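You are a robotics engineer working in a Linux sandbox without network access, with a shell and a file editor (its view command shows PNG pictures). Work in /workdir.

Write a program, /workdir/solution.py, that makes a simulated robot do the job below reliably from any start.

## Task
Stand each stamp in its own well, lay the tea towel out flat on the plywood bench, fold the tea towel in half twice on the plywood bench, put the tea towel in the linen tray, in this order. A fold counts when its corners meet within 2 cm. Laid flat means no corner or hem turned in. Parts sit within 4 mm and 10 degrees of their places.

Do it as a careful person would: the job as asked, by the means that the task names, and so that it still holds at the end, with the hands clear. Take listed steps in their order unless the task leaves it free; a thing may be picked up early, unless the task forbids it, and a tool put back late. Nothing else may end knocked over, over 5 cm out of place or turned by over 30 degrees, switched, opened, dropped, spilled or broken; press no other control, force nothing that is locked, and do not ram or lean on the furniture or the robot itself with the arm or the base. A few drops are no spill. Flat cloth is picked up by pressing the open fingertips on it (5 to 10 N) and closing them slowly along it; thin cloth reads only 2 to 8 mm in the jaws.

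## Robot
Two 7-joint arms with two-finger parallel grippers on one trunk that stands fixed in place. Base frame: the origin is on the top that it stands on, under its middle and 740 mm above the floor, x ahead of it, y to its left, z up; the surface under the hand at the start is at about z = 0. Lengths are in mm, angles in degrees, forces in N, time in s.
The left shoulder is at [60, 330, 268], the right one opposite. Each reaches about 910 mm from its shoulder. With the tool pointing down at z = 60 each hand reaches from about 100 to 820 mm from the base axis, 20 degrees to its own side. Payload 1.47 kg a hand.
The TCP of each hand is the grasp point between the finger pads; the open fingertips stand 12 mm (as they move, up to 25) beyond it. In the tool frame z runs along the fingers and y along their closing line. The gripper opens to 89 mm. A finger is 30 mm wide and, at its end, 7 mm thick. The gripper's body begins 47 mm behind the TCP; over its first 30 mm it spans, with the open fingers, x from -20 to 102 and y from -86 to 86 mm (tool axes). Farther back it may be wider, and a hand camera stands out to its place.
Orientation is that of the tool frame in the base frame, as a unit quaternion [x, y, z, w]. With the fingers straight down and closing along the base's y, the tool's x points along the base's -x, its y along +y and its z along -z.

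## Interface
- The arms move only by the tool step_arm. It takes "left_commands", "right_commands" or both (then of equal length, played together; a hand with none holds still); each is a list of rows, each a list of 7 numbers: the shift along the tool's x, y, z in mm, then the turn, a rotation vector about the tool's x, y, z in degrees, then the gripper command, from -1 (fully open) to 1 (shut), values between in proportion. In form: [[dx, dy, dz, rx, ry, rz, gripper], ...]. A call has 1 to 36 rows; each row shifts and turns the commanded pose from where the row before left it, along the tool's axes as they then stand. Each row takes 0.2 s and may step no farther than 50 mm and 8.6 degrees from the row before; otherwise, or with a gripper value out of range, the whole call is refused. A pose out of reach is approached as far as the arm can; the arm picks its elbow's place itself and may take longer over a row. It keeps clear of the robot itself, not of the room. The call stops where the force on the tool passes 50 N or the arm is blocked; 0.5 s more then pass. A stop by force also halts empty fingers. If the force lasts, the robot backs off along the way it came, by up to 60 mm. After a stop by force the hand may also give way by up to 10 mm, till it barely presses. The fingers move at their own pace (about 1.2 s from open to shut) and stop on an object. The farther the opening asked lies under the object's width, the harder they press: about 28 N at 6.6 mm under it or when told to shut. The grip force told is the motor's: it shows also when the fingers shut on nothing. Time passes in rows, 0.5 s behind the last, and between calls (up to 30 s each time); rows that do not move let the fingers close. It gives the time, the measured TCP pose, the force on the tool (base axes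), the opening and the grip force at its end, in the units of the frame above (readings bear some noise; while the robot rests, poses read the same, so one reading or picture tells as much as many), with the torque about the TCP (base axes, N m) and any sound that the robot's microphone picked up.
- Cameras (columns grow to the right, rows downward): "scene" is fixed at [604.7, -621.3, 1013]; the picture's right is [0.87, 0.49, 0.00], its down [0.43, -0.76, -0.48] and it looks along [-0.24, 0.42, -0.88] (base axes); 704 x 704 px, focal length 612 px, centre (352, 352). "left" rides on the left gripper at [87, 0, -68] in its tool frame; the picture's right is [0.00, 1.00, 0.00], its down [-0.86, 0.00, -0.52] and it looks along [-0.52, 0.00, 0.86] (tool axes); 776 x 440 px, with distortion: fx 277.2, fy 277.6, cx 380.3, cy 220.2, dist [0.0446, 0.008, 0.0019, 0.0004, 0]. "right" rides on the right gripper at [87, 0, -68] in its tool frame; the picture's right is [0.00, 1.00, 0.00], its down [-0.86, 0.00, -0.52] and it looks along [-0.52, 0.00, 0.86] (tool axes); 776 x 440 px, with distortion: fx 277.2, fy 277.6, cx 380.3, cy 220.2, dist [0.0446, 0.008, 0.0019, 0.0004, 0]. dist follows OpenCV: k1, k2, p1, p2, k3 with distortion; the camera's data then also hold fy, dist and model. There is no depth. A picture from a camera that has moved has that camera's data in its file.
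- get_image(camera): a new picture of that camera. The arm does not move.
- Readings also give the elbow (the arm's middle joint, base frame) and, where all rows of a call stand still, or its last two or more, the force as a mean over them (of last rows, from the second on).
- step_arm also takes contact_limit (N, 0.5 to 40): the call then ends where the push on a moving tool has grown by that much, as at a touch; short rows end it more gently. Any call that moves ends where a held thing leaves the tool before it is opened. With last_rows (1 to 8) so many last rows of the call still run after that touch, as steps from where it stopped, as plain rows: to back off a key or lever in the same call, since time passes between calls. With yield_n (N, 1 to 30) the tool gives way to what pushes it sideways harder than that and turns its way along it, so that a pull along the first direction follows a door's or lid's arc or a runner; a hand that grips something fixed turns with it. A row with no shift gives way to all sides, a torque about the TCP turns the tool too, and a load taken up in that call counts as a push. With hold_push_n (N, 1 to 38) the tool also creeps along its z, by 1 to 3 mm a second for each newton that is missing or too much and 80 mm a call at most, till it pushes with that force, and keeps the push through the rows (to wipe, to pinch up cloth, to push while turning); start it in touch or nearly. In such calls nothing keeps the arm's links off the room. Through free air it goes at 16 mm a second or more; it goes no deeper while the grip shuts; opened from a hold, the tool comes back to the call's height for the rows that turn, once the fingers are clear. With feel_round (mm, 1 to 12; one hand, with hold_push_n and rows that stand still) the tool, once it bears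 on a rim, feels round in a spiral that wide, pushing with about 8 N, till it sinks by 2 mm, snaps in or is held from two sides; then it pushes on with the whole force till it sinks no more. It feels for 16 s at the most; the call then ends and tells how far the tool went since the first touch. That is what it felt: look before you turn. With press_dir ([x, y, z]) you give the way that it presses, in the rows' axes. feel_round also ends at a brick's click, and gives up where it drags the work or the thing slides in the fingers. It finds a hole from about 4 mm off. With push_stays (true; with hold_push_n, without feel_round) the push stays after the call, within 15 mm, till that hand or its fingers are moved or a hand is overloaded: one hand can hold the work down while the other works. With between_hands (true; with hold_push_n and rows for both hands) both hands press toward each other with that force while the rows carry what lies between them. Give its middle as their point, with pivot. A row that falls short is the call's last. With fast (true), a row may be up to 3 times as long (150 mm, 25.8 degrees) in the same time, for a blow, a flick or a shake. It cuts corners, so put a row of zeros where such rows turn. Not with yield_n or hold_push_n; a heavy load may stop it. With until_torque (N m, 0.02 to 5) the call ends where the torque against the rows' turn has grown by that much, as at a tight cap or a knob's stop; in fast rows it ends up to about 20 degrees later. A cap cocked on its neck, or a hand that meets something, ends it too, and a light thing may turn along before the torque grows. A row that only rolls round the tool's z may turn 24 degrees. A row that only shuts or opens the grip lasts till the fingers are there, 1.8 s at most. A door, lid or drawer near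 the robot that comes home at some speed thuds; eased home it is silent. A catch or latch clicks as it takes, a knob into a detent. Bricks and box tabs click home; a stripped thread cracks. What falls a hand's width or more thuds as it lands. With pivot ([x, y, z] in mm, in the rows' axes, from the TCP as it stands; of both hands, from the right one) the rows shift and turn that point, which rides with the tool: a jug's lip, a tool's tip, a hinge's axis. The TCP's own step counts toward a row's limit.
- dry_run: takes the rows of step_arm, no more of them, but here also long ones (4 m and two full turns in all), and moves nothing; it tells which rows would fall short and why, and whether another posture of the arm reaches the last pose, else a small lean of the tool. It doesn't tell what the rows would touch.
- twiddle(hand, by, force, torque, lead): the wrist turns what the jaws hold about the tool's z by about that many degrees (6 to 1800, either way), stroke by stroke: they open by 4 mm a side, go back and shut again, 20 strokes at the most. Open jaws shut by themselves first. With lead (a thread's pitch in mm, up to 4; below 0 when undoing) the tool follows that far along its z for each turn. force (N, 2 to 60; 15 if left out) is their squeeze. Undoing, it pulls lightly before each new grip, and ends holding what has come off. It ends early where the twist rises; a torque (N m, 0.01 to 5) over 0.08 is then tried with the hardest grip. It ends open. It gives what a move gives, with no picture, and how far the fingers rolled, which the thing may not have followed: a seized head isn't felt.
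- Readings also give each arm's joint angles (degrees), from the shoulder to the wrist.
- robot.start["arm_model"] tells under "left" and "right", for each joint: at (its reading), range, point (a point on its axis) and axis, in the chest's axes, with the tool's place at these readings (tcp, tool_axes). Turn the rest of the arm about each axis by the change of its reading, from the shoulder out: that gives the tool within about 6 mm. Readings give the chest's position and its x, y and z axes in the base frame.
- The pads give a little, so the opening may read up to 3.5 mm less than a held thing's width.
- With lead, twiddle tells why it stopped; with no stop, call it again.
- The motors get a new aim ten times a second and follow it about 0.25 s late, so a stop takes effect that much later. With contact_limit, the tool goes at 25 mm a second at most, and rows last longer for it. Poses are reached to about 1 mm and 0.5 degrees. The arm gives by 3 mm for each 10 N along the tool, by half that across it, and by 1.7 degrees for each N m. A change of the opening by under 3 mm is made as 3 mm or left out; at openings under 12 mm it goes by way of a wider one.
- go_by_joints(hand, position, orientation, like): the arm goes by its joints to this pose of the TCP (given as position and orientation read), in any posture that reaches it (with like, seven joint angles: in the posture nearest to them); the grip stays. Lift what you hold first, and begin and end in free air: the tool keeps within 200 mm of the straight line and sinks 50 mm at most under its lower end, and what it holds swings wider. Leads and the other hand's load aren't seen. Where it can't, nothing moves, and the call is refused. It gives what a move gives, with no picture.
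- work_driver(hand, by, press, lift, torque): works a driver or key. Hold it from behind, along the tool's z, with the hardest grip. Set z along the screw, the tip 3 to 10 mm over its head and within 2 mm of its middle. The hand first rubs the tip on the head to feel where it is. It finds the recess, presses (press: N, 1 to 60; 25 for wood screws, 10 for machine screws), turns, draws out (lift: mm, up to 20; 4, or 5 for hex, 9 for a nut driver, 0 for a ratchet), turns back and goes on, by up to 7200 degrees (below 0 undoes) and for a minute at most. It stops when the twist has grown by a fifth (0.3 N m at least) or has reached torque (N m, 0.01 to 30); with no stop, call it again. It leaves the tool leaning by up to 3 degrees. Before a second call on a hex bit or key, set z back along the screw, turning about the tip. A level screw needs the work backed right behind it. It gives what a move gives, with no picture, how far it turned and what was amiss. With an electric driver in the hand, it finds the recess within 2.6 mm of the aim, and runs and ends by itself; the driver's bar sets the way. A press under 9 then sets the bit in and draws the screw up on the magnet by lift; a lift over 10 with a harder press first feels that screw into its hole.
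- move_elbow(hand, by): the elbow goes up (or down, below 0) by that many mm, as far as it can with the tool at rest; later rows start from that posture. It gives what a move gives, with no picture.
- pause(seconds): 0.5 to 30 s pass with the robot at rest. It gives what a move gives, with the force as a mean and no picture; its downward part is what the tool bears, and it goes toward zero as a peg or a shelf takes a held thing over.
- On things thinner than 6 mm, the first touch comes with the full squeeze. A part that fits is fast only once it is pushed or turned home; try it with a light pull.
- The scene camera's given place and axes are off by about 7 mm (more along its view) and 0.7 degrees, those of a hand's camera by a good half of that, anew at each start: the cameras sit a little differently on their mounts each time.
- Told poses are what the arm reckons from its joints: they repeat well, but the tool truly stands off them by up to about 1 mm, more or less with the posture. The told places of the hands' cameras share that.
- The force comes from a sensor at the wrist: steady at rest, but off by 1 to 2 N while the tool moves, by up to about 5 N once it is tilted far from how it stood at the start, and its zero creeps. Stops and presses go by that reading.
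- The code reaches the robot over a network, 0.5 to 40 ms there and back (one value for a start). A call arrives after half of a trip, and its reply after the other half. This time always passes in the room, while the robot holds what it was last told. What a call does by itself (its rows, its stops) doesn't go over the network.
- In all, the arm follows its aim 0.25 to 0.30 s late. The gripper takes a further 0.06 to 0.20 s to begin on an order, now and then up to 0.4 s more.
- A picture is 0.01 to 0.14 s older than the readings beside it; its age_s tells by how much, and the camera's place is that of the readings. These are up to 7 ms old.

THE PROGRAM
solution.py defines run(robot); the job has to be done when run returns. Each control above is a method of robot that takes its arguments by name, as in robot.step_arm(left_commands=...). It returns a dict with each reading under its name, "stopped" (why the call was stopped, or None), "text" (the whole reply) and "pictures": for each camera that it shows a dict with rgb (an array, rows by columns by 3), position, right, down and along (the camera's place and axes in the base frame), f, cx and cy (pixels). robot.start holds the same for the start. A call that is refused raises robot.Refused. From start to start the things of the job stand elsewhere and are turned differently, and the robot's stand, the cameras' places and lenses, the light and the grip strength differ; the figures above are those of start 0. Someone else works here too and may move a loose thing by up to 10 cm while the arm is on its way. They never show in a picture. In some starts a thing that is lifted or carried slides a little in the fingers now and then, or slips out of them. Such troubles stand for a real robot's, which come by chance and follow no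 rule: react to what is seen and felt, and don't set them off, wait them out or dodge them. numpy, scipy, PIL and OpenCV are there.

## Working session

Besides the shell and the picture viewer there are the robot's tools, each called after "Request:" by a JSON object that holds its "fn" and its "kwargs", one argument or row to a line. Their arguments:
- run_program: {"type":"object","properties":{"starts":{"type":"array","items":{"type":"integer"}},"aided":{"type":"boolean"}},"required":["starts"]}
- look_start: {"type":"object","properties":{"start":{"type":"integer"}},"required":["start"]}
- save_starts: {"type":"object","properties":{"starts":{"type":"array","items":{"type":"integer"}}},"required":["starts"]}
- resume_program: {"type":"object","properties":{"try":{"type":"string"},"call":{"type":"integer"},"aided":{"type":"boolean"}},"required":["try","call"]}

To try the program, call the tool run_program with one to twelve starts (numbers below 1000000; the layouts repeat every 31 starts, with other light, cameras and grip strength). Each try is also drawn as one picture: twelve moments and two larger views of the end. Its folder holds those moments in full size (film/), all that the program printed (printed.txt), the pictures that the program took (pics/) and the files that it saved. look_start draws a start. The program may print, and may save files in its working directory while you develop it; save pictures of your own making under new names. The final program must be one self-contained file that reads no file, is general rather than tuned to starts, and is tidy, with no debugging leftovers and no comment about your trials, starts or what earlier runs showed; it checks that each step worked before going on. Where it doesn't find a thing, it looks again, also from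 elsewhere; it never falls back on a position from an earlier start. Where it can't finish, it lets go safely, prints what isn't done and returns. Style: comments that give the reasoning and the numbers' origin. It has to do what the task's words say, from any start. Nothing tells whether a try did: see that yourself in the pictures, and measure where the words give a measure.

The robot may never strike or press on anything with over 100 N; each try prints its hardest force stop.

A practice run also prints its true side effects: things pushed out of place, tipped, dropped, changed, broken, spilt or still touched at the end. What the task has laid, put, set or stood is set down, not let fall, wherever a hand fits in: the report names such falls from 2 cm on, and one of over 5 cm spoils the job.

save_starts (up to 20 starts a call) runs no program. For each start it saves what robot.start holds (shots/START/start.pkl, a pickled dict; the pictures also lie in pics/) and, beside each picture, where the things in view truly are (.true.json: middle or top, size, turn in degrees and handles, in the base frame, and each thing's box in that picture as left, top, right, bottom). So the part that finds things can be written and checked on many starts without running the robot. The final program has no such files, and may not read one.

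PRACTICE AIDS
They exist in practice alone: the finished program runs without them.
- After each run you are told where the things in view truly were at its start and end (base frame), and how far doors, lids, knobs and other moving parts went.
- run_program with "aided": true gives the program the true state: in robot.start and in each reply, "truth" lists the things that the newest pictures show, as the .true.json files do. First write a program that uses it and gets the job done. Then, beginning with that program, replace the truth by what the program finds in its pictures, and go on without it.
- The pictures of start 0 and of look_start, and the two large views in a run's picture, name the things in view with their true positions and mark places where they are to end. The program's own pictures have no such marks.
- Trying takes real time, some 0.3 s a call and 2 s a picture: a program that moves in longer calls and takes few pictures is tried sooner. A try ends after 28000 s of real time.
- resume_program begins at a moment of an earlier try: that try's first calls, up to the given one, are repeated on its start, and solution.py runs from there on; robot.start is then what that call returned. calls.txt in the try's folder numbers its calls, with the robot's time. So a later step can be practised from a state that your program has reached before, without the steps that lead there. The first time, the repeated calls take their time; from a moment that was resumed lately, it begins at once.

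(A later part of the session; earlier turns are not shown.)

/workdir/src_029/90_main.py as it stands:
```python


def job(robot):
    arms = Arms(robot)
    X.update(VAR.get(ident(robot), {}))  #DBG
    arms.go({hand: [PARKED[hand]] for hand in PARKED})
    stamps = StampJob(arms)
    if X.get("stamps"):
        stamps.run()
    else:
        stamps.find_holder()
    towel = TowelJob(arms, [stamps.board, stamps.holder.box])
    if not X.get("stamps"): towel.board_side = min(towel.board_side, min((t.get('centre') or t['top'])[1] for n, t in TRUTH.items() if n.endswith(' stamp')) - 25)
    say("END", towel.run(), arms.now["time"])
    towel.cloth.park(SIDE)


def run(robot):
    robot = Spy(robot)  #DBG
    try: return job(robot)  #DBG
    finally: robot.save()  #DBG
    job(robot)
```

```bash
cd /workdir; cat src/75_cloth.py
```

```text
# ---------------------------------------------------------------- the hands on cloth

SIDE = {LEFT: 1, RIGHT: -1}
PARKED = {LEFT: pose([400, 220, 300], -240, WIDE), RIGHT: pose([380, -430, 380], -200, WIDE)}


def pair_at(middle, deg, span):
    return middle + np.outer([0.5, -0.5], span * heading(deg))


def corner_pose(hand, place, z, lean, roll=0.0, tilt=0.0, turn=0.0):
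    """A shut hand that leans in from its own side, to hold a corner by its two faces. At roll 0 one finger
    lies above the other; at roll 90 the cloth hangs straight down from them. The tilt swings the hand's
    top ahead, and the turn is about the vertical."""
    yaw = -180 - SIDE[hand] * roll
    axes = (spin([0, 0, turn]) @ spin([0, tilt, 0]) @ spin([-SIDE[hand] * lean, 0, 0])
            @ tool_axes(pose([0, 0, 0], yaw, 0)))
    return pose_of(at_height(place, z) - TIP * axes[:, 2], axes, yaw + turn, 0.0)


def opened(p, opening):
    """A leaning pose at another opening, with the lower fingertip still where it was."""
    axes = tool_axes(p)
    shift = [0, np.sign(axes[2, 1]) * (opening - p[6]) / 2, finger_length(p[6]) - finger_length(opening)]
    return changed(p + [*axes @ shift, 0, 0, 0, 0], opening=opening)


def share_out(pair, end):
    """Which hand takes which of two points, with which yaw, so that they can go on to lie side by side
    round `end`. The cameras face away from each other, unless there is room for one between the hands."""
    span, options = np.linalg.norm(pair[0] - pair[1]), []
    for left, right in (pair, pair[::-1]):
        points, bar = {LEFT: left, RIGHT: right}, bearing(left - right)
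        turn = nearest(90 - bar, 0)
        for inward in (None, LEFT, RIGHT) if span > 215 else (None,):
            cost, yaws = abs(turn) / 60 + max(abs(turn) - 125, 0) + 0.2 * bool(inward), {}
            for hand, point in points.items():
                first, last = easy_yaw(hand, point), easy_yaw(hand, end + [0, SIDE[hand] * span / 2])
                yaws[hand] = nearest(bar + 180 * ((hand == LEFT) != (hand == inward)), (first + last - turn) / 2)
                wrist = max(abs(yaws[hand] - first), abs(yaws[hand] + turn - last))
                lean = tip_pose(hand, at_height(point, 0.0), yaws[hand], 0, level=True)[4]
                cost += max(wrist - 155, 0) + wrist / 200 + abs(lean) / 8
            options.append((cost, points, yaws))
    return min(options, key=lambda option: option[0])[1:]


class Cloth:
    """Three ways to move cloth: slide it under open fingertips, pinch up a ridge of it, or take two corners
    by their faces. Only the last leaves the hems as they are, and it needs them to stick out over an edge."""

    def __init__(self, arms):
        self.arms, self.yaws, self.bar, self.by_corners = arms, {}, 0.0, False

    def tips(self):
        return np.array([self.arms.tip(hand)[:2] for hand in SIDE])

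    def span(self):
        return np.linalg.norm(np.subtract(*self.tips()))

    @staticmethod
    def way_up(hand, start):
        """Poses that lead off the cloth, then up and away from the robot, where the elbows have room."""
        x, y, z = changed(start, back=-TIP)[:3]
        return [changed(start, up=30 * (z < 30))] + [
            tip_pose(hand, np.array([max(x, ahead), y, max(z, height)]), start[3], start[6])
            for ahead, height in ((200, 90), (360, 190))]

    def park(self, hands):
        """Out of the way; one after the other where one stands ahead of the other. A long way to the left would
        take the elbow to the wall, so that is gone by the joints."""
        hands = [hand for hand in hands if np.abs(self.arms.pose(hand) - PARKED[hand])[:6].max() > 10]
        ways = {hand: self.way_up(hand, self.arms.pose(hand)) + [PARKED[hand]] for hand in hands}
        long = [hand for hand in hands if self.arms.wound(hand)
                or hand == LEFT and ((PARKED[hand] - ways[hand][0])[[1, 3]] * [1 / 6, -1]).max() > 65]
        if len(hands) > 1 and not long and np.subtract(*self.tips())[1] > 180:
            return self.arms.go(ways)
        for hand in sorted(hands, key=lambda one: -ways[one][0][0] - 60 * (one in long)):
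            if hand in long:
                self.arms.go({hand: [changed(ways[hand][0], z=max(ways[hand][0][2], 180))] if self.arms.wound(hand)
                             else ways[hand][:-1]})
                self.arms.unwind(hand, PARKED[hand])
                ways[hand] = [PARKED[hand]]
            self.arms.go({hand: ways[hand]})

    def hover(self, grips):
        """Bring the hands to 30 mm above these poses, the one nearer to the robot first."""
        self.park([hand for hand in SIDE if hand not in grips or len(grips) > 1])
        for hand in sorted(grips, key=lambda one: grips[one][0]):
            self.arms.go({hand: self.way_up(hand, grips[hand])[::-1]})
            self.arms.raise_elbow(hand)

    def has_moved(self, hand, marks, layers):
        """Whether most shapes in a hovering hand's view are no longer where they were last seen."""
        shapes = whole_shapes(self.arms.look(hand), layers)
        stayed, near = (len(pairs_of(Sheet([0, 0], 0, 1), marks, shapes, reach)[0]) for reach in (16, 80))
        tw("hover", marks=marks, layers=layers, mount=self.arms.mount[hand]); note("EXP hover", stayed, near, len(shapes))  #DBG
        return stayed < near / 2 and near > 2

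    def press(self, grips, force):
        self.arms.move({hand: [changed(grip, up=2)] for hand, grip in grips.items()}, 6.0, contact_limit=force - 1)
        self.arms.step({hand: [self.arms.pose(hand)] * 4 for hand in grips}, hold_push_n=force)

    def check_hold(self, hands):
        note("EXP hold", [self.arms.width(hand) for hand in hands])  #DBG
        if min(self.arms.width(hand) for hand in hands) < 1.0:  # one layer reads 1.5 mm at the least
            raise Trouble("the fingers didn't get hold of the tea towel")

    # ---- sliding

    def slide(self, points, yaw, opening, layers, legs, marks):
        """Press on the cloth and slide it, by legs of a shift, a turn about the points' middle and a pull apart.
        Cloth holds to the pads better than to the wood, so 5 N do. Without a yaw each hand takes its easiest."""
        middle = np.mean(list(points.values()), 0)

        def poses(motion):
            return {hand: tip_pose(
                hand, at_height(middle + motion[:2] + turned(point - middle + motion[3] / 2 * unit(point - middle), motion[2]),
                                layers * LAYER + finger_length(opening) - TIP - 2),
                easy_yaw(hand, point) if yaw is None else yaw + motion[2], opening, level=True) for hand, point in points.items()}

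        done = np.zeros(4)
        grips = poses(done)
        self.hover(grips)
        if self.has_moved(next(iter(points)), marks, layers):
            raise Trouble("the tea towel is no longer where it was")
        self.press(grips, 5)
        deeper = {hand: self.arms.pose(hand)[2] - grips[hand][2] for hand in points}
        for leg in np.array(legs, float):
            rows = int(np.clip(max(np.linalg.norm(leg[:2]) / 6, abs(leg[2]) / 5, leg[3] / 2), 2, 32))
            stations = [poses(done + leg * min(row / rows, 1)) for row in range(1, rows + 3)]
            ended = self.arms.step({hand: [changed(station[hand], up=deeper[hand]) for station in stations]
                                    for hand in points}, hold_push_n=5)
            if ended:
                raise Trouble(ended)
            done += leg
            for hand in points:
                deeper[hand] = self.arms.pose(hand)[2] - stations[-1][hand][2]
                if leg[2]:
                    self.arms.raise_elbow(hand)
        self.arms.move({hand: [changed(self.arms.pose(hand), up=32)] for hand in points}, 10.0)

    # ---- by ridges

    def take_ridges(self, points, yaws, marks=None):
        """Gather 45 mm of cloth into a ridge, pressing with 7 N; that works anywhere on the towel."""
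        grips = {hand: tip_pose(hand, at_height(points[hand], 0.0), yaws[hand], 45, level=True) for hand in points}
        self.hover(grips)
        if marks is not None: self.has_moved(LEFT, marks, 1)  #DBG
        self.press(grips, 7)
        self.yaws, self.bar = dict(yaws), bearing(np.subtract(*self.tips()))
        self.arms.grip({hand: 0.0 for hand in points}, hold_push_n=7)
        self.check_hold(points)

    def lead(self, stations, step=20.0, **options):
        """Lead two ridges through stations of both places and a height. The hands turn with the line between them."""
        paths = {hand: [] for hand in SIDE}
        for places, z in stations:
            turn = nearest(bearing(places[0] - places[1]) - self.bar, 0)
            self.bar += turn
            for hand, place in zip(SIDE, places):
                self.yaws[hand] += turn
                paths[hand].append(tip_pose(hand, at_height(place, z), self.yaws[hand], 0.0))
        if options:
            self.arms.move(paths, step, **options)
        else:
            self.arms.go(paths, step)

    def drop_ridges(self):
        self.arms.step({hand: [changed(self.arms.pose(hand), opening=opening) for opening in (10, 20, 30, 30, 30)]
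                        for hand in self.yaws})
        self.arms.move({hand: [changed(self.arms.pose(hand), up=30)] for hand in self.yaws}, 10.0)
        self.yaws = {}

    # ---- by corners

    def reach_out(self, corners):
        """Hands above and outside two corners. From there the cameras look back at the towel."""
        self.arms.go({hand: [changed(self.arms.pose(hand), z=max(self.arms.pose(hand)[2], 130)),
                             tip_pose(hand, at_height(corner + [-50, 70 * SIDE[hand]], 130.0), -180, 75, [0, 25 * SIDE[hand]])]
                      for hand, corner in zip(SIDE, corners)}, 30.0)

    def take_corners(self, front, sides, bite):
        """The open jaws go down beside two corners that stick out over the bench's edge, then in round them.
        A corner that droops hangs 11 mm from the bench's face, so the lower finger passes at 5 mm, with the hand
        turned to keep its body clear. From 46 mm down it scoops the corner up, and the upper one shuts on it."""
        def through(*stations):
            return {hand: [opened(corner_pose(hand, [front + ahead, y + SIDE[hand] * out], z, 55, turn=-SIDE[hand] * turn),
                                  opening) for ahead, out, z, turn, opening in stations] for hand, y in zip(SIDE, sides)}

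        for near in (20, 24, 28):
            self.arms.go(through((near + 4, 20, 45, 8, 75)), 30.0)
            if not self.arms.move(through((near, 20, 10, 8, 75), (near, 20, -46, 8, 75)), 12.0, contact_limit=6):
                break
            say("EXP met", near, self.arms.now["stopped"], self.tips(), self.arms.tip(LEFT)[2])  #DBG
        else:
            raise Trouble("a hand met the bench on its way to a corner")
        self.arms.go(through((near, -bite, -46, 8, 75)), 8.0)
        self.arms.move(through((near + 1, -bite, -12, 7, 45), (near + 3, -bite, -2, 3, 22),
                               (near + 5, -bite, 0, 0, 12), (near + 5, -bite, 0, 0, 0)), 4.0)
        self.arms.grip({hand: 0.0 for hand in SIDE})
        self.by_corners = True
        snap(self.arms, "held", "scene"); jaws(self.arms)  #DBG
        self.check_hold(SIDE)

    def carry(self, stations, step, **options):
        """Carry two corners through stations of both places, then the height and angles of corner_pose."""
        rows = np.array([[*np.ravel(places), *rest, 0, 0, 0][:9] for places, *rest in stations], float)
        rows = np.vstack([rows[:1]] + [np.linspace(a, b, int(np.abs(b - a)[5:].sum() / 20) + 2)[1:]
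                                       for a, b in zip(rows, rows[1:])])
        for hand in SIDE:
            self.arms.raise_elbow(hand)
        ended = self.arms.move({hand: [corner_pose(hand, row[2 * i:2 * i + 2], *row[4:]) for row in rows]
                                for i, hand in enumerate(SIDE)}, step, **options)
        if ended and not options:
            raise Trouble(ended)
        self.check_hold(SIDE)

    def drop_corners(self, opening):
        """Lift the upper fingers, and draw the hands off along their own length, so that nothing is dragged."""
        self.arms.step({hand: [opened(changed(self.arms.pose(hand), opening=3), opening)] * 4 for hand in SIDE})
        self.by_corners = False
        self.arms.move({hand: [changed(self.arms.pose(hand), back=44)] for hand in SIDE}, 6.0)
        for hand in SIDE:
            self.arms.raise_elbow(hand)
        self.arms.move({hand: [changed(self.arms.pose(hand), up=70)] for hand in SIDE}, 20.0)

    # ---- after a mishap

    def give_up_hold(self, place):
        """Lower what is still held onto the bench round a place, open, and rise. A towel that hangs by one
        corner is 100 mm longer, so it first goes higher, to clear the front edge."""
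        hands = list(SIDE) if self.by_corners else list(self.yaws)
        tips = np.array([self.arms.tip(hand) for hand in hands])
        if place is not None and any(self.arms.width(hand) > 1 for hand in hands) and tips[:, 2].max() > 55:
            top, ends = tips[:, 2].max(), tips[:, :2] - tips[:, :2].mean(0) + place
            top = min(top + 100, 530) if top > 250 else top
            for places, z in ((tips[:, :2], top), (ends + [130, 0], top), (ends + [60, 0], top / 2), (ends, 35)):
                self.arms.move({hand: [corner_pose(hand, point, z, 50, 80, -25 * ramp(z, 250, 450)) if self.by_corners
                                       else tip_pose(hand, at_height(point, z), self.arms.pose(hand)[3], 0.0)]
                                for hand, point in zip(hands, places)}, 20.0)
        if hands:
            self.arms.grip({hand: 40.0 for hand in hands})
        self.yaws, self.by_corners = {}, False
        low = [hand for hand in SIDE if self.arms.tip(hand)[2] < 100]
        if low:
            self.arms.move({hand: [changed(self.arms.pose(hand), back=44),
                                   changed(self.arms.pose(hand), back=44, up=70)] for hand in low}, 15.0)
```

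```bash
cd /workdir; cat src/70_towel.py
```

```text
# ---------------------------------------------------------------- seeing the towel

# The towel's own axes: u along its long hems, v along its short ones, from its middle. Both faces
# bear 7 by 5 shapes, and their colour steps on by one in a row and by three in a column.
TOWEL = np.array([438.0, 308.0])
CELLS = np.array([(column, row) for column in range(7) for row in range(5)])
SPOTS = (CELLS - [3, 2]) * 57.0
INKS = (CELLS @ [1, 3]) % 8
PRINT = np.column_stack([SPOTS, INKS])  # rows of a place and a colour, like these, are called marks
LAYER = 1.8                             # the cloth's thickness
INK_HUES = [(352, 15), (200, 240), (72, 149), (35, 72), (15, 35), (240, 298), (298, 352), (149, 200)]
INK_AREAS = np.array([450.0, 410, 290, 495, 435, 430, 320, 410])
FLAT = 15.0  # what a margin may fall short by: hems wave by 7 mm, and one that is turned in takes 20 or more
BENCH_MAP = Grid([30, -520], [760, 420], 1.5)


def disc(diameter):
    """A round kernel of that many mm on the bench's map."""
    return cv2.getStructuringElement(cv2.MORPH_ELLIPSE, (int(diameter / BENCH_MAP.step) | 1,) * 2)


def find_shapes(image):
    """The print's shapes on the bench's map: rows of x, y, colour and the share of the shape that shows."""
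    hue, saturation, value = cv2.split(cv2.cvtColor(image / 255, cv2.COLOR_RGB2HSV))
    saturation *= value > 0.2
    hue -= 3 * ramp(value, 0.96, 1.0) * (hue > 25) * (hue < 72)  # glare turns orange toward yellow
    ground = cv2.morphologyEx(saturation, cv2.MORPH_OPEN, disc(34))
    ink = saturation - ground
    # Half of a shape's strength marks its true border, however blurred the picture is.
    inked = (ink > 0.5 * cv2.dilate(ink, np.ones((7, 7)))) & (ink > 0.1) & (ground < 0.33)
    found = []
    for k, (low, high) in enumerate(INK_HUES):
        mask = cv2.morphologyEx(np.uint8(inked & ((hue - low) % 360 < (high - low) % 360)),
                                cv2.MORPH_OPEN, np.ones((3, 3)))
        count, labels, boxes, middles = cv2.connectedComponentsWithStats(mask)
        for i in range(1, count):
            column, row, width, height, area = boxes[i]
            share = area * BENCH_MAP.step ** 2 / INK_AREAS[k]
            patch = np.s_[row:row + height, column:column + width]
            strength = saturation[patch][labels[patch] == i].max()
            if 0.2 < share < 1.9 and max(width, height) < 36 and strength > (0.48 if k in (YELLOW, ORANGE) else 0.22):
                found.append((*BENCH_MAP.low + BENCH_MAP.step * middles[i, ::-1], k, share))
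    return np.array(found).reshape(-1, 4)


def whole_shapes(view, layers):
    """The shapes that show fully, on top of that many layers of cloth."""
    shapes = find_shapes(BENCH_MAP.draw(view, view.rgb, layers * LAYER))
    return shapes[np.abs(shapes[:, 3] - 1.1) < 0.45]


def label_shapes(shapes):
    """Which shape lies in each cell of the print (-1: none), however the towel is crumpled.
    Cloth doesn't stretch, which rules readings out, and where it lies smooth, neighbours keep
    their spacing, which speaks for one. A beam search takes the shapes one by one."""
    shape, cell = np.nonzero(shapes[:, 2, None] == INKS)
    places, shares = shapes[shape, :2], np.minimum(shapes[shape, 3] + 0.2, 1)
    apart = np.linalg.norm(places[:, None] - places, axis=-1)
    along = np.linalg.norm(SPOTS[cell][:, None] - SPOTS[cell], axis=-1)
    smooth = np.exp(-((apart - along) / 9) ** 2)
    gain = np.outer(shares, shares) * ((along < 60) * (0.3 + 0.7 * smooth) + (along // 20 == 3) * 0.5 * smooth)
    gain -= np.maximum(apart - 1.06 * along - 10, 0) / 8
    gain[along == 0] = -99
    gaps = np.linalg.norm(shapes[:, None, :2] - shapes[:, :2], axis=-1)
    order = [int(((gaps < 90) @ np.minimum(shapes[:, 3], 1)).argmax())]
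    while len(order) < len(shapes):
        gap = gaps[order].min(0) / np.minimum(shapes[:, 3], 0.8)
        gap[order] = np.inf
        order.append(int(gap.argmin()))
    scores, chosen = np.zeros(1), np.zeros((1, len(shape)))
    for i in order:
        options = np.flatnonzero(shape == i)
        scores = np.column_stack([scores[:, None] + chosen @ gain[:, options] - 0.15, scores])
        beam, option = np.unravel_index(np.argsort(-scores, axis=None)[:1500], scores.shape)
        scores, chosen = scores[beam, option], chosen[beam]
        taken = option < len(options)
        chosen[taken, options[option[taken]]] = 1
    labels = np.full(len(CELLS), -1)
    labels[cell[chosen[0] > 0]] = shape[chosen[0] > 0]
    return labels


class Sheet:
    """Where a smooth part of the towel lies; `face` is -1 where its other side is up."""

    def __init__(self, middle, yaw, face):
        self.middle, self.yaw, self.face = np.array(middle, float), yaw, face

    def point(self, own):
        return self.middle + turned(np.multiply(own, [1, self.face]), self.yaw)

    def own(self, points):
        return turned(points - self.middle, -self.yaw) * [1, self.face]


def sheet_through(own, places, face, weights=None):
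    """The sheet that best brings points in the towel's own axes to these places."""
    weights = np.ones(len(own)) if weights is None else weights
    a, b = np.multiply(own, [1, face]) @ [1, 1j], np.asarray(places) @ [1, 1j]
    a0, b0 = np.average(a, weights=weights), np.average(b, weights=weights)
    yaw = np.degrees(np.angle((weights * (b - b0) * np.conj(a - a0)).sum()))
    return Sheet([b0.real, b0.imag] - turned([a0.real, a0.imag], yaw), yaw, face)


def pairs_of(sheet, marks, shapes, reach):
    """The marks that have a shape of their colour within reach of where the sheet has them:
    their own places, and those of the shapes."""
    gaps = np.linalg.norm(sheet.point(marks[:, :2])[:, None] - shapes[:, :2], axis=-1)
    gaps[marks[:, 2, None] != shapes[:, 2]] = np.inf
    mark, shape = np.nonzero(gaps <= gaps.min(1, keepdims=True, initial=reach))
    return marks[mark, :2], shapes[shape, :2]


class Fit:
    """Marks on a picture's shapes, from a guess that may be 50 mm off: no colour comes twice within 160 mm."""

    def __init__(self, guess, marks, shapes):
        self.sheet = Sheet(guess.middle, guess.yaw, guess.face)
        self.own, self.places = pairs_of(guess, marks, shapes, 50)
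        if len(self.own):
            self.sheet.middle += np.median(self.places - guess.point(self.own), 0)
        for reach in (20, 14):
            self.own, self.places = pairs_of(self.sheet, marks, shapes, reach)
            if len(self.own) > 1:
                self.sheet = sheet_through(self.own, self.places, guess.face)
        self.count = len(self.own)

    def points(self, own):
        """Cloth gives, so each point goes mainly by the shapes next to it."""
        return np.array([sheet_through(self.own, self.places, self.sheet.face,
                                       np.exp(-np.linalg.norm(self.own - point, axis=1) / 50)).point(point)
                         for point in own])


def search(marks, shapes, faces=(1, -1)):
    """The best fit of the marks anywhere, tried from every two neighbours; None under four shapes."""
    shapes = shapes[shapes[:, 3] > 0.6]
    shape, mark = np.nonzero(shapes[:, 2, None] == marks[:, 2])
    places, own = shapes[shape, :2], marks[mark, :2]
    apart, along = (np.linalg.norm(p[:, None] - p, axis=-1) for p in (places, own))
    sheets = [sheet_through(own[two], places[two], face) for face in faces
              for two in np.argwhere(np.triu((np.abs(apart - along) < 7) & (along > 45) & (along < 90)))]
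    best = max(sheets, key=lambda sheet: sum(len(pairs_of(sheet, marks, shapes, reach)[0]) for reach in (8, 16)),
               default=None)
    fit = best and Fit(best, marks, shapes)
    return fit if fit and fit.count > 3 else None


def overshoot(sheet, end, shapes, onward):
    """By how much the two corners of an end (corners, marks) will lie beyond their places on a sheet,
    going by a row of its shapes; None if that doesn't show."""
    corners, marks = end
    own, places = pairs_of(sheet, marks, shapes, 40)
    overshoot.more = len(own), I(np.median(places - sheet.point(own), 0) @ np.array([onward, turned(onward, 90)]).T) if len(own) else 0  #DBG
    if len(own) < 2:
        return None
    line = corners[0] - corners[1]
    share = (own - corners[1]) @ line / (line @ line)
    rows = np.vstack([np.column_stack([share, 1 - share]), [0.03, -0.03]])  # the last row steadies a short line
    return np.linalg.lstsq(rows, [*(places - sheet.point(own)) @ onward, 0], rcond=None)[0]


class Pattern:
    """The marks and corners of this very towel, measured as it lies flat: woven cloth is never quite true,
    and its corners lie up to 10 mm off a rectangle's. Here x points to the far hem and y to the left."""

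    def __init__(self, seen, far, near):
        sheet = Sheet((far + near).mean(0) / 2, bearing((far - near).sum(0)), 1)
        self.marks = np.column_stack([sheet.own(seen.places), INKS])
        self.far, self.near = sheet.own(far), sheet.own(near)  # the left corner comes first
        self.sides = (self.far + self.near) / 2

    def part(self, columns, rows):
        """The marks from one column to another and from one row to another, counted from the middle."""
        steps = np.round(self.marks[:, :2] / (SPOTS[1, 1] - SPOTS[0, 1]))
        low, high = np.transpose([columns, rows])
        return self.marks[((steps >= low) & (steps <= high)).all(1)]


class Sighting:
    """What one picture shows of the towel, outside some boxes that hold other things."""

    def __init__(self, view, boxes, layers=1):
        self.image = BENCH_MAP.draw(view, view.rgb, layers * LAYER)
        self.hidden = ~view.shows(at_height(BENCH_MAP.xy, 0.0))
        shapes = find_shapes(self.image)
        self.shapes = shapes[np.min([box_distance(shapes[:, :2], box) for box in boxes], 0) > 5]
        labels = label_shapes(self.shapes) if len(self.shapes) else np.full(len(CELLS), -1)
        self.known = labels >= 0
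        if self.known.sum() < 4:
            raise Trouble("the tea towel isn't in sight")
        self.places = self.shapes[labels, :2]
        self.shares = self.shapes[labels, 3] * self.known
        faint = np.flatnonzero(self.shares < 0.6)
        for cell in faint if len(faint) < 3 else []:  # glare can take a shape that its neighbours vouch for
            sheet = self.patch(*CELLS[cell])
            if sheet:
                self.places[cell], self.shares[cell] = sheet.point(SPOTS[cell]), 1.0
        # The colour cast varies, so tints are measured from the cloth's own in this very picture.
        tint = self.image / (self.image.sum(-1, keepdims=True) + 1)
        tint -= np.median(BENCH_MAP.read(tint, self.places[self.known, None] + ring(8, 24, 24)), (0, 1))
        self.tinge, self.warmth = np.linalg.norm(tint, axis=-1), tint @ [1, 0, -1]

    def trace(self, front, boxes):
        """The towel's outline: the pale patch round the print, short of the bench's front edge."""
        light = self.image.max(-1)
        other = self.hidden | (BENCH_MAP.xy[..., 0] > front - 4) | (light < 0.45 * np.median(light[~self.hidden]))
        for box in boxes:
            other |= box_distance(BENCH_MAP.xy, box) < 2
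        cells = (self.places[self.known] - BENCH_MAP.low) / BENCH_MAP.step
        blank = np.ones(light.shape, np.uint8)
        blank[tuple(np.int32(cells).T)] = 0
        away = cv2.distanceTransform(blank, cv2.DIST_L2, 5) * BENCH_MAP.step  # from the nearest shape
        # Sheen makes the wood pale in places, so each part of the hem is held against the wood next to it.
        bare = np.float32((away > 70) & ~other)
        wood, weight = (cv2.GaussianBlur(np.float32(part), (0, 0), 16) for part in (self.tinge * bare, bare))
        woodiness = self.tinge / np.maximum((wood + 0.002 * np.median(self.tinge[bare > 0])) / (weight + 0.002), 0.012)
        other |= (woodiness > 0.65) | (away > 100)
        sure = cv2.morphologyEx(np.uint8((woodiness < 0.25) & (away < 70) & ~other), cv2.MORPH_OPEN, disc(7))
        # Between the sure parts, the sharpest edge decides.
        pale = np.uint8(cv2.watershed(np.uint8(self.image), np.int32(sure + 2 * other)) == 1)
        border = max(cv2.findContours(pale, cv2.RETR_EXTERNAL, cv2.CHAIN_APPROX_SIMPLE)[0],
                     key=lambda line: sum(cv2.pointPolygonTest(line, cell[::-1].copy(), False) > 0 for cell in cells))
        cloth = cv2.drawContours(np.zeros(pale.shape, np.float32), [border], 0, 1.0, cv2.FILLED)
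        self.cloth = (cloth + cv2.dilate(cloth, np.ones((3, 3)))) / 2  # the watershed's line is half cloth
        points = BENCH_MAP.low + BENCH_MAP.step * border[:, 0, ::-1]
        middle, _, yaw = cv2.minAreaRect(np.float32(points))
        yaw = nearest(yaw, 0, 90)
        self.box = np.array(middle), yaw, np.ptp(turned(points, -yaw), axis=0)
        self.overhangs = points[:, 0].max() > front - 8
        self.whole = not (self.hidden & (cv2.dilate(cloth, disc(12)) > 0)).any()
        return self

    def front_edge(self, beyond):
        """The x at which the wood's warm tint drops most, all along the bench."""
        warmth = self.warmth[:, ~self.hidden[BENCH_MAP.xy[:, 0, 0] > beyond].any(0)]
        drop = np.percentile(cv2.blur(warmth[:-6] - warmth[6:], (1, 5)), 60, axis=1)
        ahead = BENCH_MAP.xy[3:-3, 0, 0]
        return float(ahead[(drop * (ahead > beyond)).argmax()])

    def reach(self, point, direction, half=10.0):
        """How far the cloth goes on from a point, on a strip to both sides of a ray."""
        steps = np.arange(-24.5, 70)
        strip = point + steps[:, None, None] * direction + np.linspace(-half, half, 7)[:, None] * turned(direction, 90)
        return float(np.percentile(BENCH_MAP.read(self.cloth, strip).sum(0), 65)) - 25

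    def corner(self, guess, u, v):
        """The outline's corner near a guess; u and v point outward along its two hems."""
        inner = guess - 20 * (u + v)
        for way in (u, v, u, v):
            inner = inner + way * (self.reach(inner, way) - 20)
        corner = inner + 20 * (u + v)
        for way, other in ((u, v), (v, u)) * 2:  # hems are wavy, so each is followed into the corner
            near, far = (self.reach(corner - 20 * way - off * other, way, 5.0) - 20 for off in (10, 25))
            corner = corner + way * (near + np.clip(near - far, -8, 8) * 10 / 15)
        return corner

    def box_end(self, ahead):
        """The outline's two corners at its far end (1) or its near one (-1), the left one first."""
        middle, yaw, size = self.box
        return np.array([self.corner(middle + turned(size / 2 * [ahead, left], yaw),
                                     ahead * heading(yaw), left * heading(yaw + 90)) for left in (1, -1)])

    def hem(self, column):
        """The two corners beyond a border column, the left one first; None unless both lie flat."""
        if max(self.lack(column, row) for row in (0, 4)) > FLAT:
            return None
        corners = []
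        for row in (0, 4):
            sheet, signs = self.patch(column, row), np.sign(SPOTS[5 * column + row])
            u, v = (sheet.point(signs * axis) - sheet.middle for axis in np.eye(2))
            corners.append(self.corner(sheet.point(signs * TOWEL / 2), u, v))
        return np.array(sorted(corners, key=lambda corner: -corner[1]))

    def patch(self, column, row):
        """The sheet through the shapes round a cell, if they lie smooth; else None."""
        cells = (np.abs(CELLS - [column, row]).max(1) <= 1) & (self.shares > 0.6)
        if cells.sum() < 3 or np.ptp(CELLS[cells], axis=0).min() == 0:
            return None
        own, places = SPOTS[cells], self.places[cells]
        error, sheet = min(((np.linalg.norm(sheet.point(own) - places, axis=1).max(), sheet) for sheet in
                            (sheet_through(own, places, face) for face in (1, -1))), key=lambda pair: pair[0])
        return sheet if error < 9 else None

    def lack(self, column, row):
        """By how much the margin outside a shape at the border falls short of its full width."""
        sheet, cell = self.patch(column, row), 5 * column + row
        if sheet is None or self.shares[cell] < 0.6:
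            return np.inf
        margin = (TOWEL / 2 - np.abs(SPOTS[cell])) * np.sign(SPOTS[cell]) * [column in (0, 6), row in (0, 4)]
        ways = [way for way in (margin, margin * [1, 0], margin * [0, 1]) if way.any()]
        return max(np.linalg.norm(way) - self.reach(self.places[cell], unit(sheet.point(way) - sheet.middle),
                                                    2.0 if way.all() else 10.0) for way in ways)

    def flatness(self):
        """The worst fault of a towel that should lie flat, in mm: of a margin, or of the print's spacing."""
        if self.shares.min() < 0.6:
            return np.inf
        places = self.places.reshape(7, 5, 2)
        steps = np.concatenate([np.linalg.norm(np.diff(places, axis=axis), axis=-1).ravel() for axis in (0, 1)])
        return max(SPOTS[1, 1] - SPOTS[0, 1] - steps.min(),
                   *[self.lack(*cell) for cell in CELLS if cell[0] in (0, 6) or cell[1] in (0, 4)])


TRAY_SIZE, TRAY_RIM, TRAY_FLOOR = (285.0, 215.0), 25.0, 4.0


def spot_tray(view, around, span):
    """The tray's box within `span` mm of a place, and how clearly it shows: white within its rim,
    wood outside."""
    grid = Grid(np.subtract(around, span + 198), np.add(around, span + 199), 3.0)
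    red, _, blue = cv2.split(grid.draw(view, view.rgb, TRAY_RIM))
    warmth, lit = (red - blue) / (red + blue + 1), np.maximum(red, blue) > 75
    pale, wood = np.percentile(warmth[lit], [15, 85])  # whatever the colour cast, wood is the warmer
    white = np.float32((1 - 2 * ramp((warmth - pale) / (wood - pale), 0.35, 0.7)) * lit)
    cells = np.stack(np.mgrid[-66:67, -66:67], -1) * grid.step

    def likeness(yaw):
        outside = box_distance(cells, ([0, 0], yaw, TRAY_SIZE))
        pattern = np.float32(np.clip(-outside / 3, -1, 1) * np.where(np.abs(outside) < 15, 1, 0.1 * (outside < 0)))
        score = cv2.matchTemplate(white, pattern, cv2.TM_CCORR) / np.abs(pattern).sum()
        row, column = np.unravel_index(score.argmax(), score.shape)
        return float(score.max()), tuple(grid.xy[row + 66, column + 66]), yaw

    best = max(likeness(yaw) for yaw in range(-90, 90, 5))
    score, middle, yaw = max(likeness(best[2] + turn) for turn in range(-3, 4))
    return (np.array(middle), yaw, TRAY_SIZE), score
```

```bash
cd /workdir; cat src/50_arms.py src/05_debug.py src/90_main.py; cat bx.sh build.sh; ls
```

```text
# ---------------------------------------------------------------- the arms

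LEFT, RIGHT = "left", "right"
SHOULDER = {LEFT: np.array([60.0, 330.0]), RIGHT: np.array([60.0, -330.0])}
SHOULDER_HEIGHT = 268.0
WRIST, WRIST_OFFSET = 247.0, 76.0  # the wrist's bend lies that far behind the TCP and beside the tool's axis
DOWN = np.diag([-1.0, 1.0, -1.0])  # the tool's axes with the fingers straight down, at yaw 0
WIDE = 89.0                        # the gripper's full opening
TIP = 24.5                         # from the TCP to the ends of nearly shut fingers
CAMERA = np.array([87.0, 0.0, -68.0])  # the hand camera in the tool's axes


class Trouble(Exception):
    """A step didn't go as planned. The caller looks again and tries anew."""


def pose(point, yaw, opening, pitch=0.0, roll=0.0):
    """A hand's pose as seven numbers that can be interpolated. The camera looks along the yaw's
    heading from behind the fingers; a pitch above 0 leans the hand over with the camera on top."""
    return np.array([*point, yaw, pitch, roll, opening], float)


def tool_axes(p):
    return Rotation.from_euler("ZYX", p[3:6], degrees=True).as_matrix() @ DOWN


def pose_of(position, axes, about_yaw, opening):
    yaw, pitch, roll = Rotation.from_matrix(axes @ DOWN).as_euler("ZYX", degrees=True)
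    return pose(position, nearest(yaw, about_yaw), opening, pitch, roll)


def changed(p, z=None, opening=None, up=0.0, back=0.0):
    """A pose at another height or opening, raised, or drawn back along the fingers."""
    p = p.copy()
    p[:3] += np.array([0, 0, up]) - back * tool_axes(p)[:, 2]
    p[2] = p[2] if z is None else z
    p[6] = p[6] if opening is None else opening
    return p


def finger_length(opening):
    """From the TCP to the fingertips, which swing on an arc as they close."""
    return 12 + (TIP - 11.5) * np.sqrt(max(1 - (opening / WIDE) ** 2, 0))


def easy_yaw(hand, point):
    """The yaw at which the wrist is in the middle of its 175 degrees to either side."""
    return bearing(np.asarray(point)[:2] - SHOULDER[hand]) - 180


def tip_pose(hand, tip, yaw, opening, lean=(0.0, 0.0), level=False):
    """The pose with the fingertips at a point. The hand's top leans by `lean` (degrees toward x and y), and
    by as much more as the arm needs: upper arm and forearm make 649 mm, the elbow folds no tighter than
    to 245 mm, and with a high wrist nearer than 300 mm it would stick out behind, at the wall.
    With `level` the hand only leans so that both fingertips stay equally high."""
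    away = tip[:2] - SHOULDER[hand]
    toward = heading(yaw) if level else unit(away) if np.linalg.norm(away) > 450 else heading(0)
    for more in sorted(range(-40, 41), key=abs):
        axes = spin(np.cross([0, 0, 1], [*lean + more * toward, 0])) @ tool_axes(pose([0, 0, 0], yaw, 0))
        wrist = tip - (TIP + WRIST) * axes[:, 2] - [*SHOULDER[hand], SHOULDER_HEIGHT]
        along = wrist @ axes[:, 2]
        stretch = np.hypot(np.sqrt(wrist @ wrist - along ** 2) - WRIST_OFFSET, along)
        if np.hypot(*wrist[:2]) > 245 + 55 * ramp(wrist[2], 0, 180) and stretch < 635:
            break
    return pose_of(tip - TIP * axes[:, 2] + [0, 0, 15 * abs(axes[2, 0])], axes, yaw, opening)


class Arms:
    """Both arms, moved by poses. step_arm counts from the pose last commanded, and its readings
    scatter by 0.3 mm, so that pose is kept here and only drawn a little toward each reading."""

    def __init__(self, robot):
        self.robot, self.now = robot, robot.start
        self.mount = {hand: np.zeros(6) for hand in SHOULDER}
        self.poses = {hand: self.reading(hand, self.width(hand)) for hand in SHOULDER}

    def width(self, hand):
        return self.now[hand + "_gripper_width"]

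    def force(self, hand):
        return np.array(self.now[hand + "_force"], float)

    def pose(self, hand):
        return self.poses[hand].copy()

    def tip(self, hand):
        return changed(self.pose(hand), back=-TIP)[:3]

    def reading(self, hand, opening):
        """The measured pose, with the yaw counted on through full turns as the wrist has it."""
        position = self.now[hand + "_position"]
        wrist = self.now[hand + "_joint angles"][6] * (1 if hand == LEFT else -1)
        axes = Rotation.from_quat(self.now[hand + "_orientation"]).as_matrix()
        return pose_of(position, axes, easy_yaw(hand, position) + wrist, opening)

    def step(self, paths, **options):
        """One call of step_arm. Returns None on arrival, or else why it ended early."""
        self.now = self.robot.step_arm(
            **{hand + "_commands": self.rows(hand, path) for hand, path in paths.items()}, **options)
        ended, pressing = self.now["stopped"], "hold_push_n" in options
        for hand, path in paths.items():
            off = self.reading(hand, path[-1][6]) - path[-1]
            off[3] = off[3] if abs(off[3]) < 270 else nearest(off[3], 0)
            if not (ended or pressing) and (np.linalg.norm(off[:3]) > 8 or np.abs(off[3:6]).max() > 5):
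                ended = "the %s arm fell short" % hand
            self.poses[hand] = path[-1] + off * (1.0 if ended or pressing else 0.25)
        trace(self, paths)  #DBG
        return ended

    def rows(self, hand, poses):
        here = self.pose(hand)
        position, axes, rows = here[:3], tool_axes(here), []
        for p in poses:
            shift = (p[:3] - position) @ axes
            turn = Rotation.from_matrix(axes.T @ tool_axes(p)).as_rotvec(degrees=True)
            shift *= 49.5 / max(49.5, np.linalg.norm(shift))
            turn *= 8.55 / max(8.55, np.linalg.norm(turn))
            rows.append(np.round([*shift, *turn, np.clip(1 - 2 * p[6] / WIDE, -1, 1)], 4).tolist())
            position, axes = position + axes @ shift, axes @ spin(turn)
        return rows

    def between(self, paths, step):
        """Rows of all these hands' poses, up to `step` mm and a row's turn apart."""
        points = np.array([[self.pose(hand), *path] for hand, path in paths.items()]).swapaxes(0, 1)
        poses = []
        for start, change in zip(points, np.diff(points, axis=0)):
            rows = int(np.ceil(max(1, np.linalg.norm(change[:, :3], axis=1).max() / step,
                                   np.abs(change[:, 3:6]).sum(1).max() / 8.4) - 1e-6))
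            poses += [start + change * (row + 1) / rows for row in range(rows)]
        return np.array(poses)

    def move(self, paths, step=45.0, **options):
        """Take one hand or both through lists of poses, at up to `step` mm a row.
        Returns None on arrival, or else why the move ended early."""
        poses = self.between(paths, step)
        for first in range(0, len(poses), 35):
            part = poses[first:first + 35]
            if not options:
                part = np.concatenate([part, part[-1:]])  # a row of rest lets the late arm catch up
            ended = self.step({hand: part[:, i] for i, hand in enumerate(paths)}, **options)
            if ended and not self.now["stopped"]:  # an arm that only lagged gets there with a second call
                note("     short", self.now["text"][:200].replace("\n", " "))  #DBG
                here = np.array([self.pose(hand) for hand in paths])
                part = part[np.abs(part - here)[..., :6].sum((1, 2)).argmin():]
                ended = self.step({hand: part[:, i] for i, hand in enumerate(paths)}, **options)
            if ended:
                return ended
        return None

    def raise_elbow(self, hand):
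        """As the wrist turns, the elbow drifts sideways, toward the walls. At its highest it is back in line."""
        here = self.pose(hand)
        reach = (here[:3] - WRIST * tool_axes(here)[:, 2])[:2] - SHOULDER[hand]
        elbow = self.now[hand + "_elbow"][:2] - SHOULDER[hand]
        aside = turned(elbow, -bearing(reach))[1]
        if abs(aside) > 50 or hand == LEFT and min(aside, elbow[1]) > 18:  # the nearest wall is on the left
            before = self.now[hand + "_elbow"]  #DBG
            self.now = self.robot.move_elbow(hand=hand, by=150)
            note("     elbow", hand, int(aside), before, self.now[hand + "_elbow"], self.reading(hand, here[6]) - here, self.now["time"])  #DBG

    def wound(self, hand):
        """An elbow that has swung round the shoulder leaves the first and third joints turned against each other."""
        return abs(self.now[hand + "_joint angles"][2]) > 55

    def unwind(self, hand, aim):
        """Go by the joints to an upright pose, in the posture that has the elbow above the shoulder."""
        easy, sign = easy_yaw(hand, aim), 1 if hand == LEFT else -1
        try:
            self.now = self.robot.go_by_joints(
                hand=hand, position=aim[:3].tolist(), orientation=Rotation.from_matrix(tool_axes(aim)).as_quat().tolist(),
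                like=[-sign * (easy + 180), -10, 0, 120, 0, 70, sign * (aim[3] - easy)])
        except self.robot.Refused as refusal:
            say("EXP refused", refusal)  #DBG
            return
        self.poses[hand] = self.reading(hand, self.pose(hand)[6])
        note("EXP unwound", hand, self.now[hand + "_joint angles"]); trace(self, [hand])  #DBG

    def go(self, paths, step=45.0):
        """A move through free air, which has to arrive. The elbow drifts by 1 mm for each degree of a turn
        or each 6 mm sideways, so a long move is made in parts."""
        poses = self.between(paths, step)
        swing = np.cumsum((np.abs(np.diff(poses, axis=0, prepend=poses[:1])) * [0, 1 / 6, 0, 1, 0, 0, 0]).max((1, 2)))
        parts = int(swing[-1] // (65 if LEFT in paths else 110)) + 1
        for part in np.split(poses, np.searchsorted(swing, swing[-1] * np.arange(1, parts) / parts)):
            for i, hand in enumerate(paths):
                if np.abs(part[:, i] - self.pose(hand))[:, :4].max() > 50:
                    self.raise_elbow(hand)
            stopped = self.move({hand: part[:, i] for i, hand in enumerate(paths)}, step)
            if stopped:
                raise Trouble(stopped)

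    def grip(self, openings, **options):
        """Move only the fingers; such a row lasts till they are there."""
        self.step({hand: [changed(self.pose(hand), opening=opening)] for hand, opening in openings.items()},
                  **options)

    def travel(self, hand, aim, height):
        """Up to a height that clears everything, across, and down to a pose."""
        here = self.pose(hand)
        self.go({hand: [changed(here, z=max(here[2], height)), changed(aim, z=max(aim[2], height)), aim]})

    def look(self, hand):
        """A picture of the hand's camera, in which the places of its own fingers are known."""
        view = View(self.robot.get_image(camera=hand)["pictures"][hand], self.mount[hand])
        here, half = self.pose(hand), self.width(hand) / 2
        tip = finger_length(2 * half)
        for side in (-1, 1):
            finger = [[x, side * y, z] for x in (-15, 15) for y, z in
                      ((half, tip), (half + 9, tip), (half, -30), (half + 30, -30))]
            view.cover(here[:3] + finger @ tool_axes(here).T)
        return view
import pickle, time  #DBG
np.set_printoptions(precision=1, suppress=True, linewidth=200)  #DBG
LOG, NOTES, TRUTH = [], [], {}  #DBG
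def note(*a): NOTES.append(" ".join(map(str, a)))  #DBG
def say(*a): note(*a); print(*a)  #DBG
def remember(**k): LOG[-1].update(k)  #DBG
def picture(arms, c): arms.robot.get_image(camera=c)  #DBG
def trace(arms, hands): note("     t", arms.now["time"], "#%d" % arms.robot.calls, *["%s%s w%s F%s E%s" % (h[0], np.round(arms.pose(h)[:6], 1).tolist(), arms.width(h), arms.force(h).tolist(), np.int32(arms.now[h + "_elbow"]).tolist()) for h in hands], arms.now["stopped"] or "")  #DBG
def compare(s):  #DBG
    t = TRUTH.get(NAMES[s.k] + " stamp")  #DBG
    if t: note("  truth", NAMES[s.k], s.point([-5.25 * (s.k == 2), 0, 26]) - t["centre"], t["tilt"], round(s.tilt), round(nearest(bearing(s.axes[:, 0]) - t["yaw"] - [0, 0, 30, 30, 90, 90, 90, -18][s.k], 0, SYMMETRY[s.k]), 1))  #DBG
class Spy:  #DBG
    def __init__(self, r): self.r, self.start, self.Refused, self.calls, self.last = r, r.start, r.Refused, 0, r.start  #DBG
    def __getattr__(self, name):  #DBG
        def call(**k):  #DBG
            self.calls += 1  #DBG
            if self.last["time"] > X["until"]: raise TimeoutError  #DBG
            out = getattr(self.r, name)(**k)  #DBG
            if name == "get_image":  #DBG
                T = {t["name"]: t for t in out.get("truth") or []}  #DBG
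                TRUTH.update(T)  #DBG
                pic = dict(out["pictures"][k["camera"]])  #DBG
                pic["rgb"] = cv2.imencode(".png", np.ascontiguousarray(pic["rgb"]), [cv2.IMWRITE_PNG_COMPRESSION, 1])[1]  #DBG
                LOG.append(dict(cam=k["camera"], pic=pic, truth=T, call=self.calls, now={a: b for a, b in self.last.items() if a not in ("pictures", "truth", "arm_model")}))  #DBG
                note("     pic", len(LOG) - 1, k["camera"])  #DBG
            elif name != "dry_run": self.last = out  #DBG
            return out  #DBG
        return call  #DBG
    def save(self):  #DBG
        pickle.dump(LOG, open("log.pkl", "wb")); open("notes.txt", "w").write("\n".join(NOTES) + "\n")  #DBG
X = dict(over=372, F1=(13, -12, 0, 6), F2=(34, 2, 1, 10), until=1300)  #DBG
def tw(tag, **k):  #DBG
    t = TRUTH.get("tea towel"); remember(tag=tag, **k); note("  TRUTH", tag, t and (t["lies_open"], t["top_z"], np.int32(t["own_corners"]).tolist()))  #DBG
def snap(arms, tag, cam): picture(arms, cam); tw(tag)  #DBG
def gaps():  #DBG
    t = TRUTH.get("tea towel")  #DBG
    if t: c = np.array(t["own_corners"]); return [int(np.linalg.norm(c[i] - c[j])) for i, j in ((0, 1), (2, 3), (0, 3), (1, 2), (0, 2), (1, 3))]  #DBG
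def I(a): return str(np.int32(np.round(a)).tolist()).replace(" ", "")  #DBG
def own4(): return np.array(TRUTH["tea towel"]["own_corners"] if "tea towel" in TRUTH else np.zeros((4, 3)), float)  #DBG
def arcs(job):  #DBG
    c = own4(); d = c[:, 0] - job.front; c[:, 0] = np.where((d > -3) & (c[:, 2] < 0), np.hypot(d, c[:, 2] - 1), d); return c  #DBG
def near_true(job, points, low=0):  #DBG
    c = arcs(job) + [job.front, 0, 0]; c[:, 0] += 999 * low * (c[:, 2] > 40); return np.array([c[np.linalg.norm(c[:, :2] - p, axis=1).argmin(), :2] for p in points])  #DBG
def order(job, far, near): c = own4(); X["order"] = [np.linalg.norm(c[:, :2] - p, axis=1).argmin() for p in (near[0], far[0], far[1], near[1])]  #DBG
def jaws(arms):  #DBG
    for h in (LEFT, RIGHT): j = (own4() - arms.tip(h)) @ tool_axes(arms.pose(h)); note("EXP jaws", h[0], arms.width(h), I(j[np.linalg.norm(j, axis=1) < 70]))  #DBG
def report(job, tag, u, v):  #DBG
    c = (arcs(job) if tag == "F1" else own4())[X["order"]]; c = np.column_stack([c[:, :2] @ np.array([u, v]).T, c[:, 2]])  #DBG
    if tag == "F1": say("EXP F1 left", I(c[1] - c[0]), "right", I(c[2] - c[3]))  #DBG
    else: say("EXP", tag, "D", I(c[0] - c[1]), "A", I(c[2] - c[1]), "B", I(c[3] - c[1]), "MAX", gaps() and max(gaps()))  #DBG


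# ---------------------------------------------------------------- the whole job

def job(robot):
    arms, left_over = Arms(robot), []
    X.update(VAR.get(ident(robot), {}))  #DBG
    cloth, stamps = Cloth(arms), StampJob(arms)
    try:
        arms.go({hand: [PARKED[hand]] for hand in PARKED})
        if X.get("nostamps"): stamps.find_holder(); stamps.run = list  #DBG
        left_over += ["the %s stamp isn't in its well" % name for name in stamps.run()]
        fault = TowelJob(cloth, [stamps.board, stamps.holder.box]).run()
        left_over += [fault] if fault else []
    except Trouble as trouble:
        left_over.append("%s, and the steps after that" % trouble)
        cloth.give_up_hold(None)
    try:
        cloth.park(SIDE)
    except Trouble as trouble:
        left_over.append("the hands aren't parked: %s" % trouble)
    print("Not done: " + "; ".join(left_over) if left_over else "Done.")
    note("END", left_over, arms.now["time"])  #DBG


def run(robot):
    robot = Spy(robot)  #DBG
    try: return job(robot)  #DBG
    except TimeoutError: return say("TIMEOUT")  #DBG
    finally: robot.save()  #DBG
    job(robot)
#!/bin/sh
# bx.sh 'VAR dict'
cd /workdir; (cat src/*.py x2/ident.py; echo "VAR=$1") > solution.py; python3 -m py_compile solution.py
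#!/bin/sh
# build.sh [final]
cd /workdir
if [ "$1" = final ]; then cat src/*.py | python3 -c "
import sys
out=[];dedent=None
for l in sys.stdin.read().split('\n'):
    if l.endswith('#DBG'): continue
    out.append(l)
print('\n'.join(out).rstrip())" > solution.py
else cat src/*.py > solution.py; fi
python3 -m py_compile solution.py && wc -l solution.py
__pycache__
an10.py
an11.py
an12.py
an13.py
an14.py
an15.py
an16.py
an17.py
an3.py
an5.py
an6.py
an7.py
an8.py
an9.py
br.sh
build.sh
bx.sh
cam.py
ctx.py
dev.py
e1.py
e2.py
e3.py
e4.py
e5.py
e6.py
f1.py
f2.py
f3.py
f4.py
f5.py
fake.py
fit.py
fits.pkl
g1.py
g2.py
g3.py
g4.py
g5.py
ik.py
k1.py
k2.py
k3.py
k4.py
k5.py
m10.py
m11.py
m12.py
m13.py
m6.py
m7.py
m8.py
m9.py
mk.py
mkr.py
mont.py
mounts.pkl
pics
ref.npy
rel.py
runs
sh1.py
shots
show.py
solution.py
src
src_029
src_old
start0
t1.py
t10.py
t11.py
t12.py
t2.py
t3.py
t4.py
t5.py
t6.py
t7.py
t8.py
t9.py
tab.py
v
v2.py
vf.py
vs.py
vt.py
vw.py
vw2.py
vy.py
vz.py
x
x2
```

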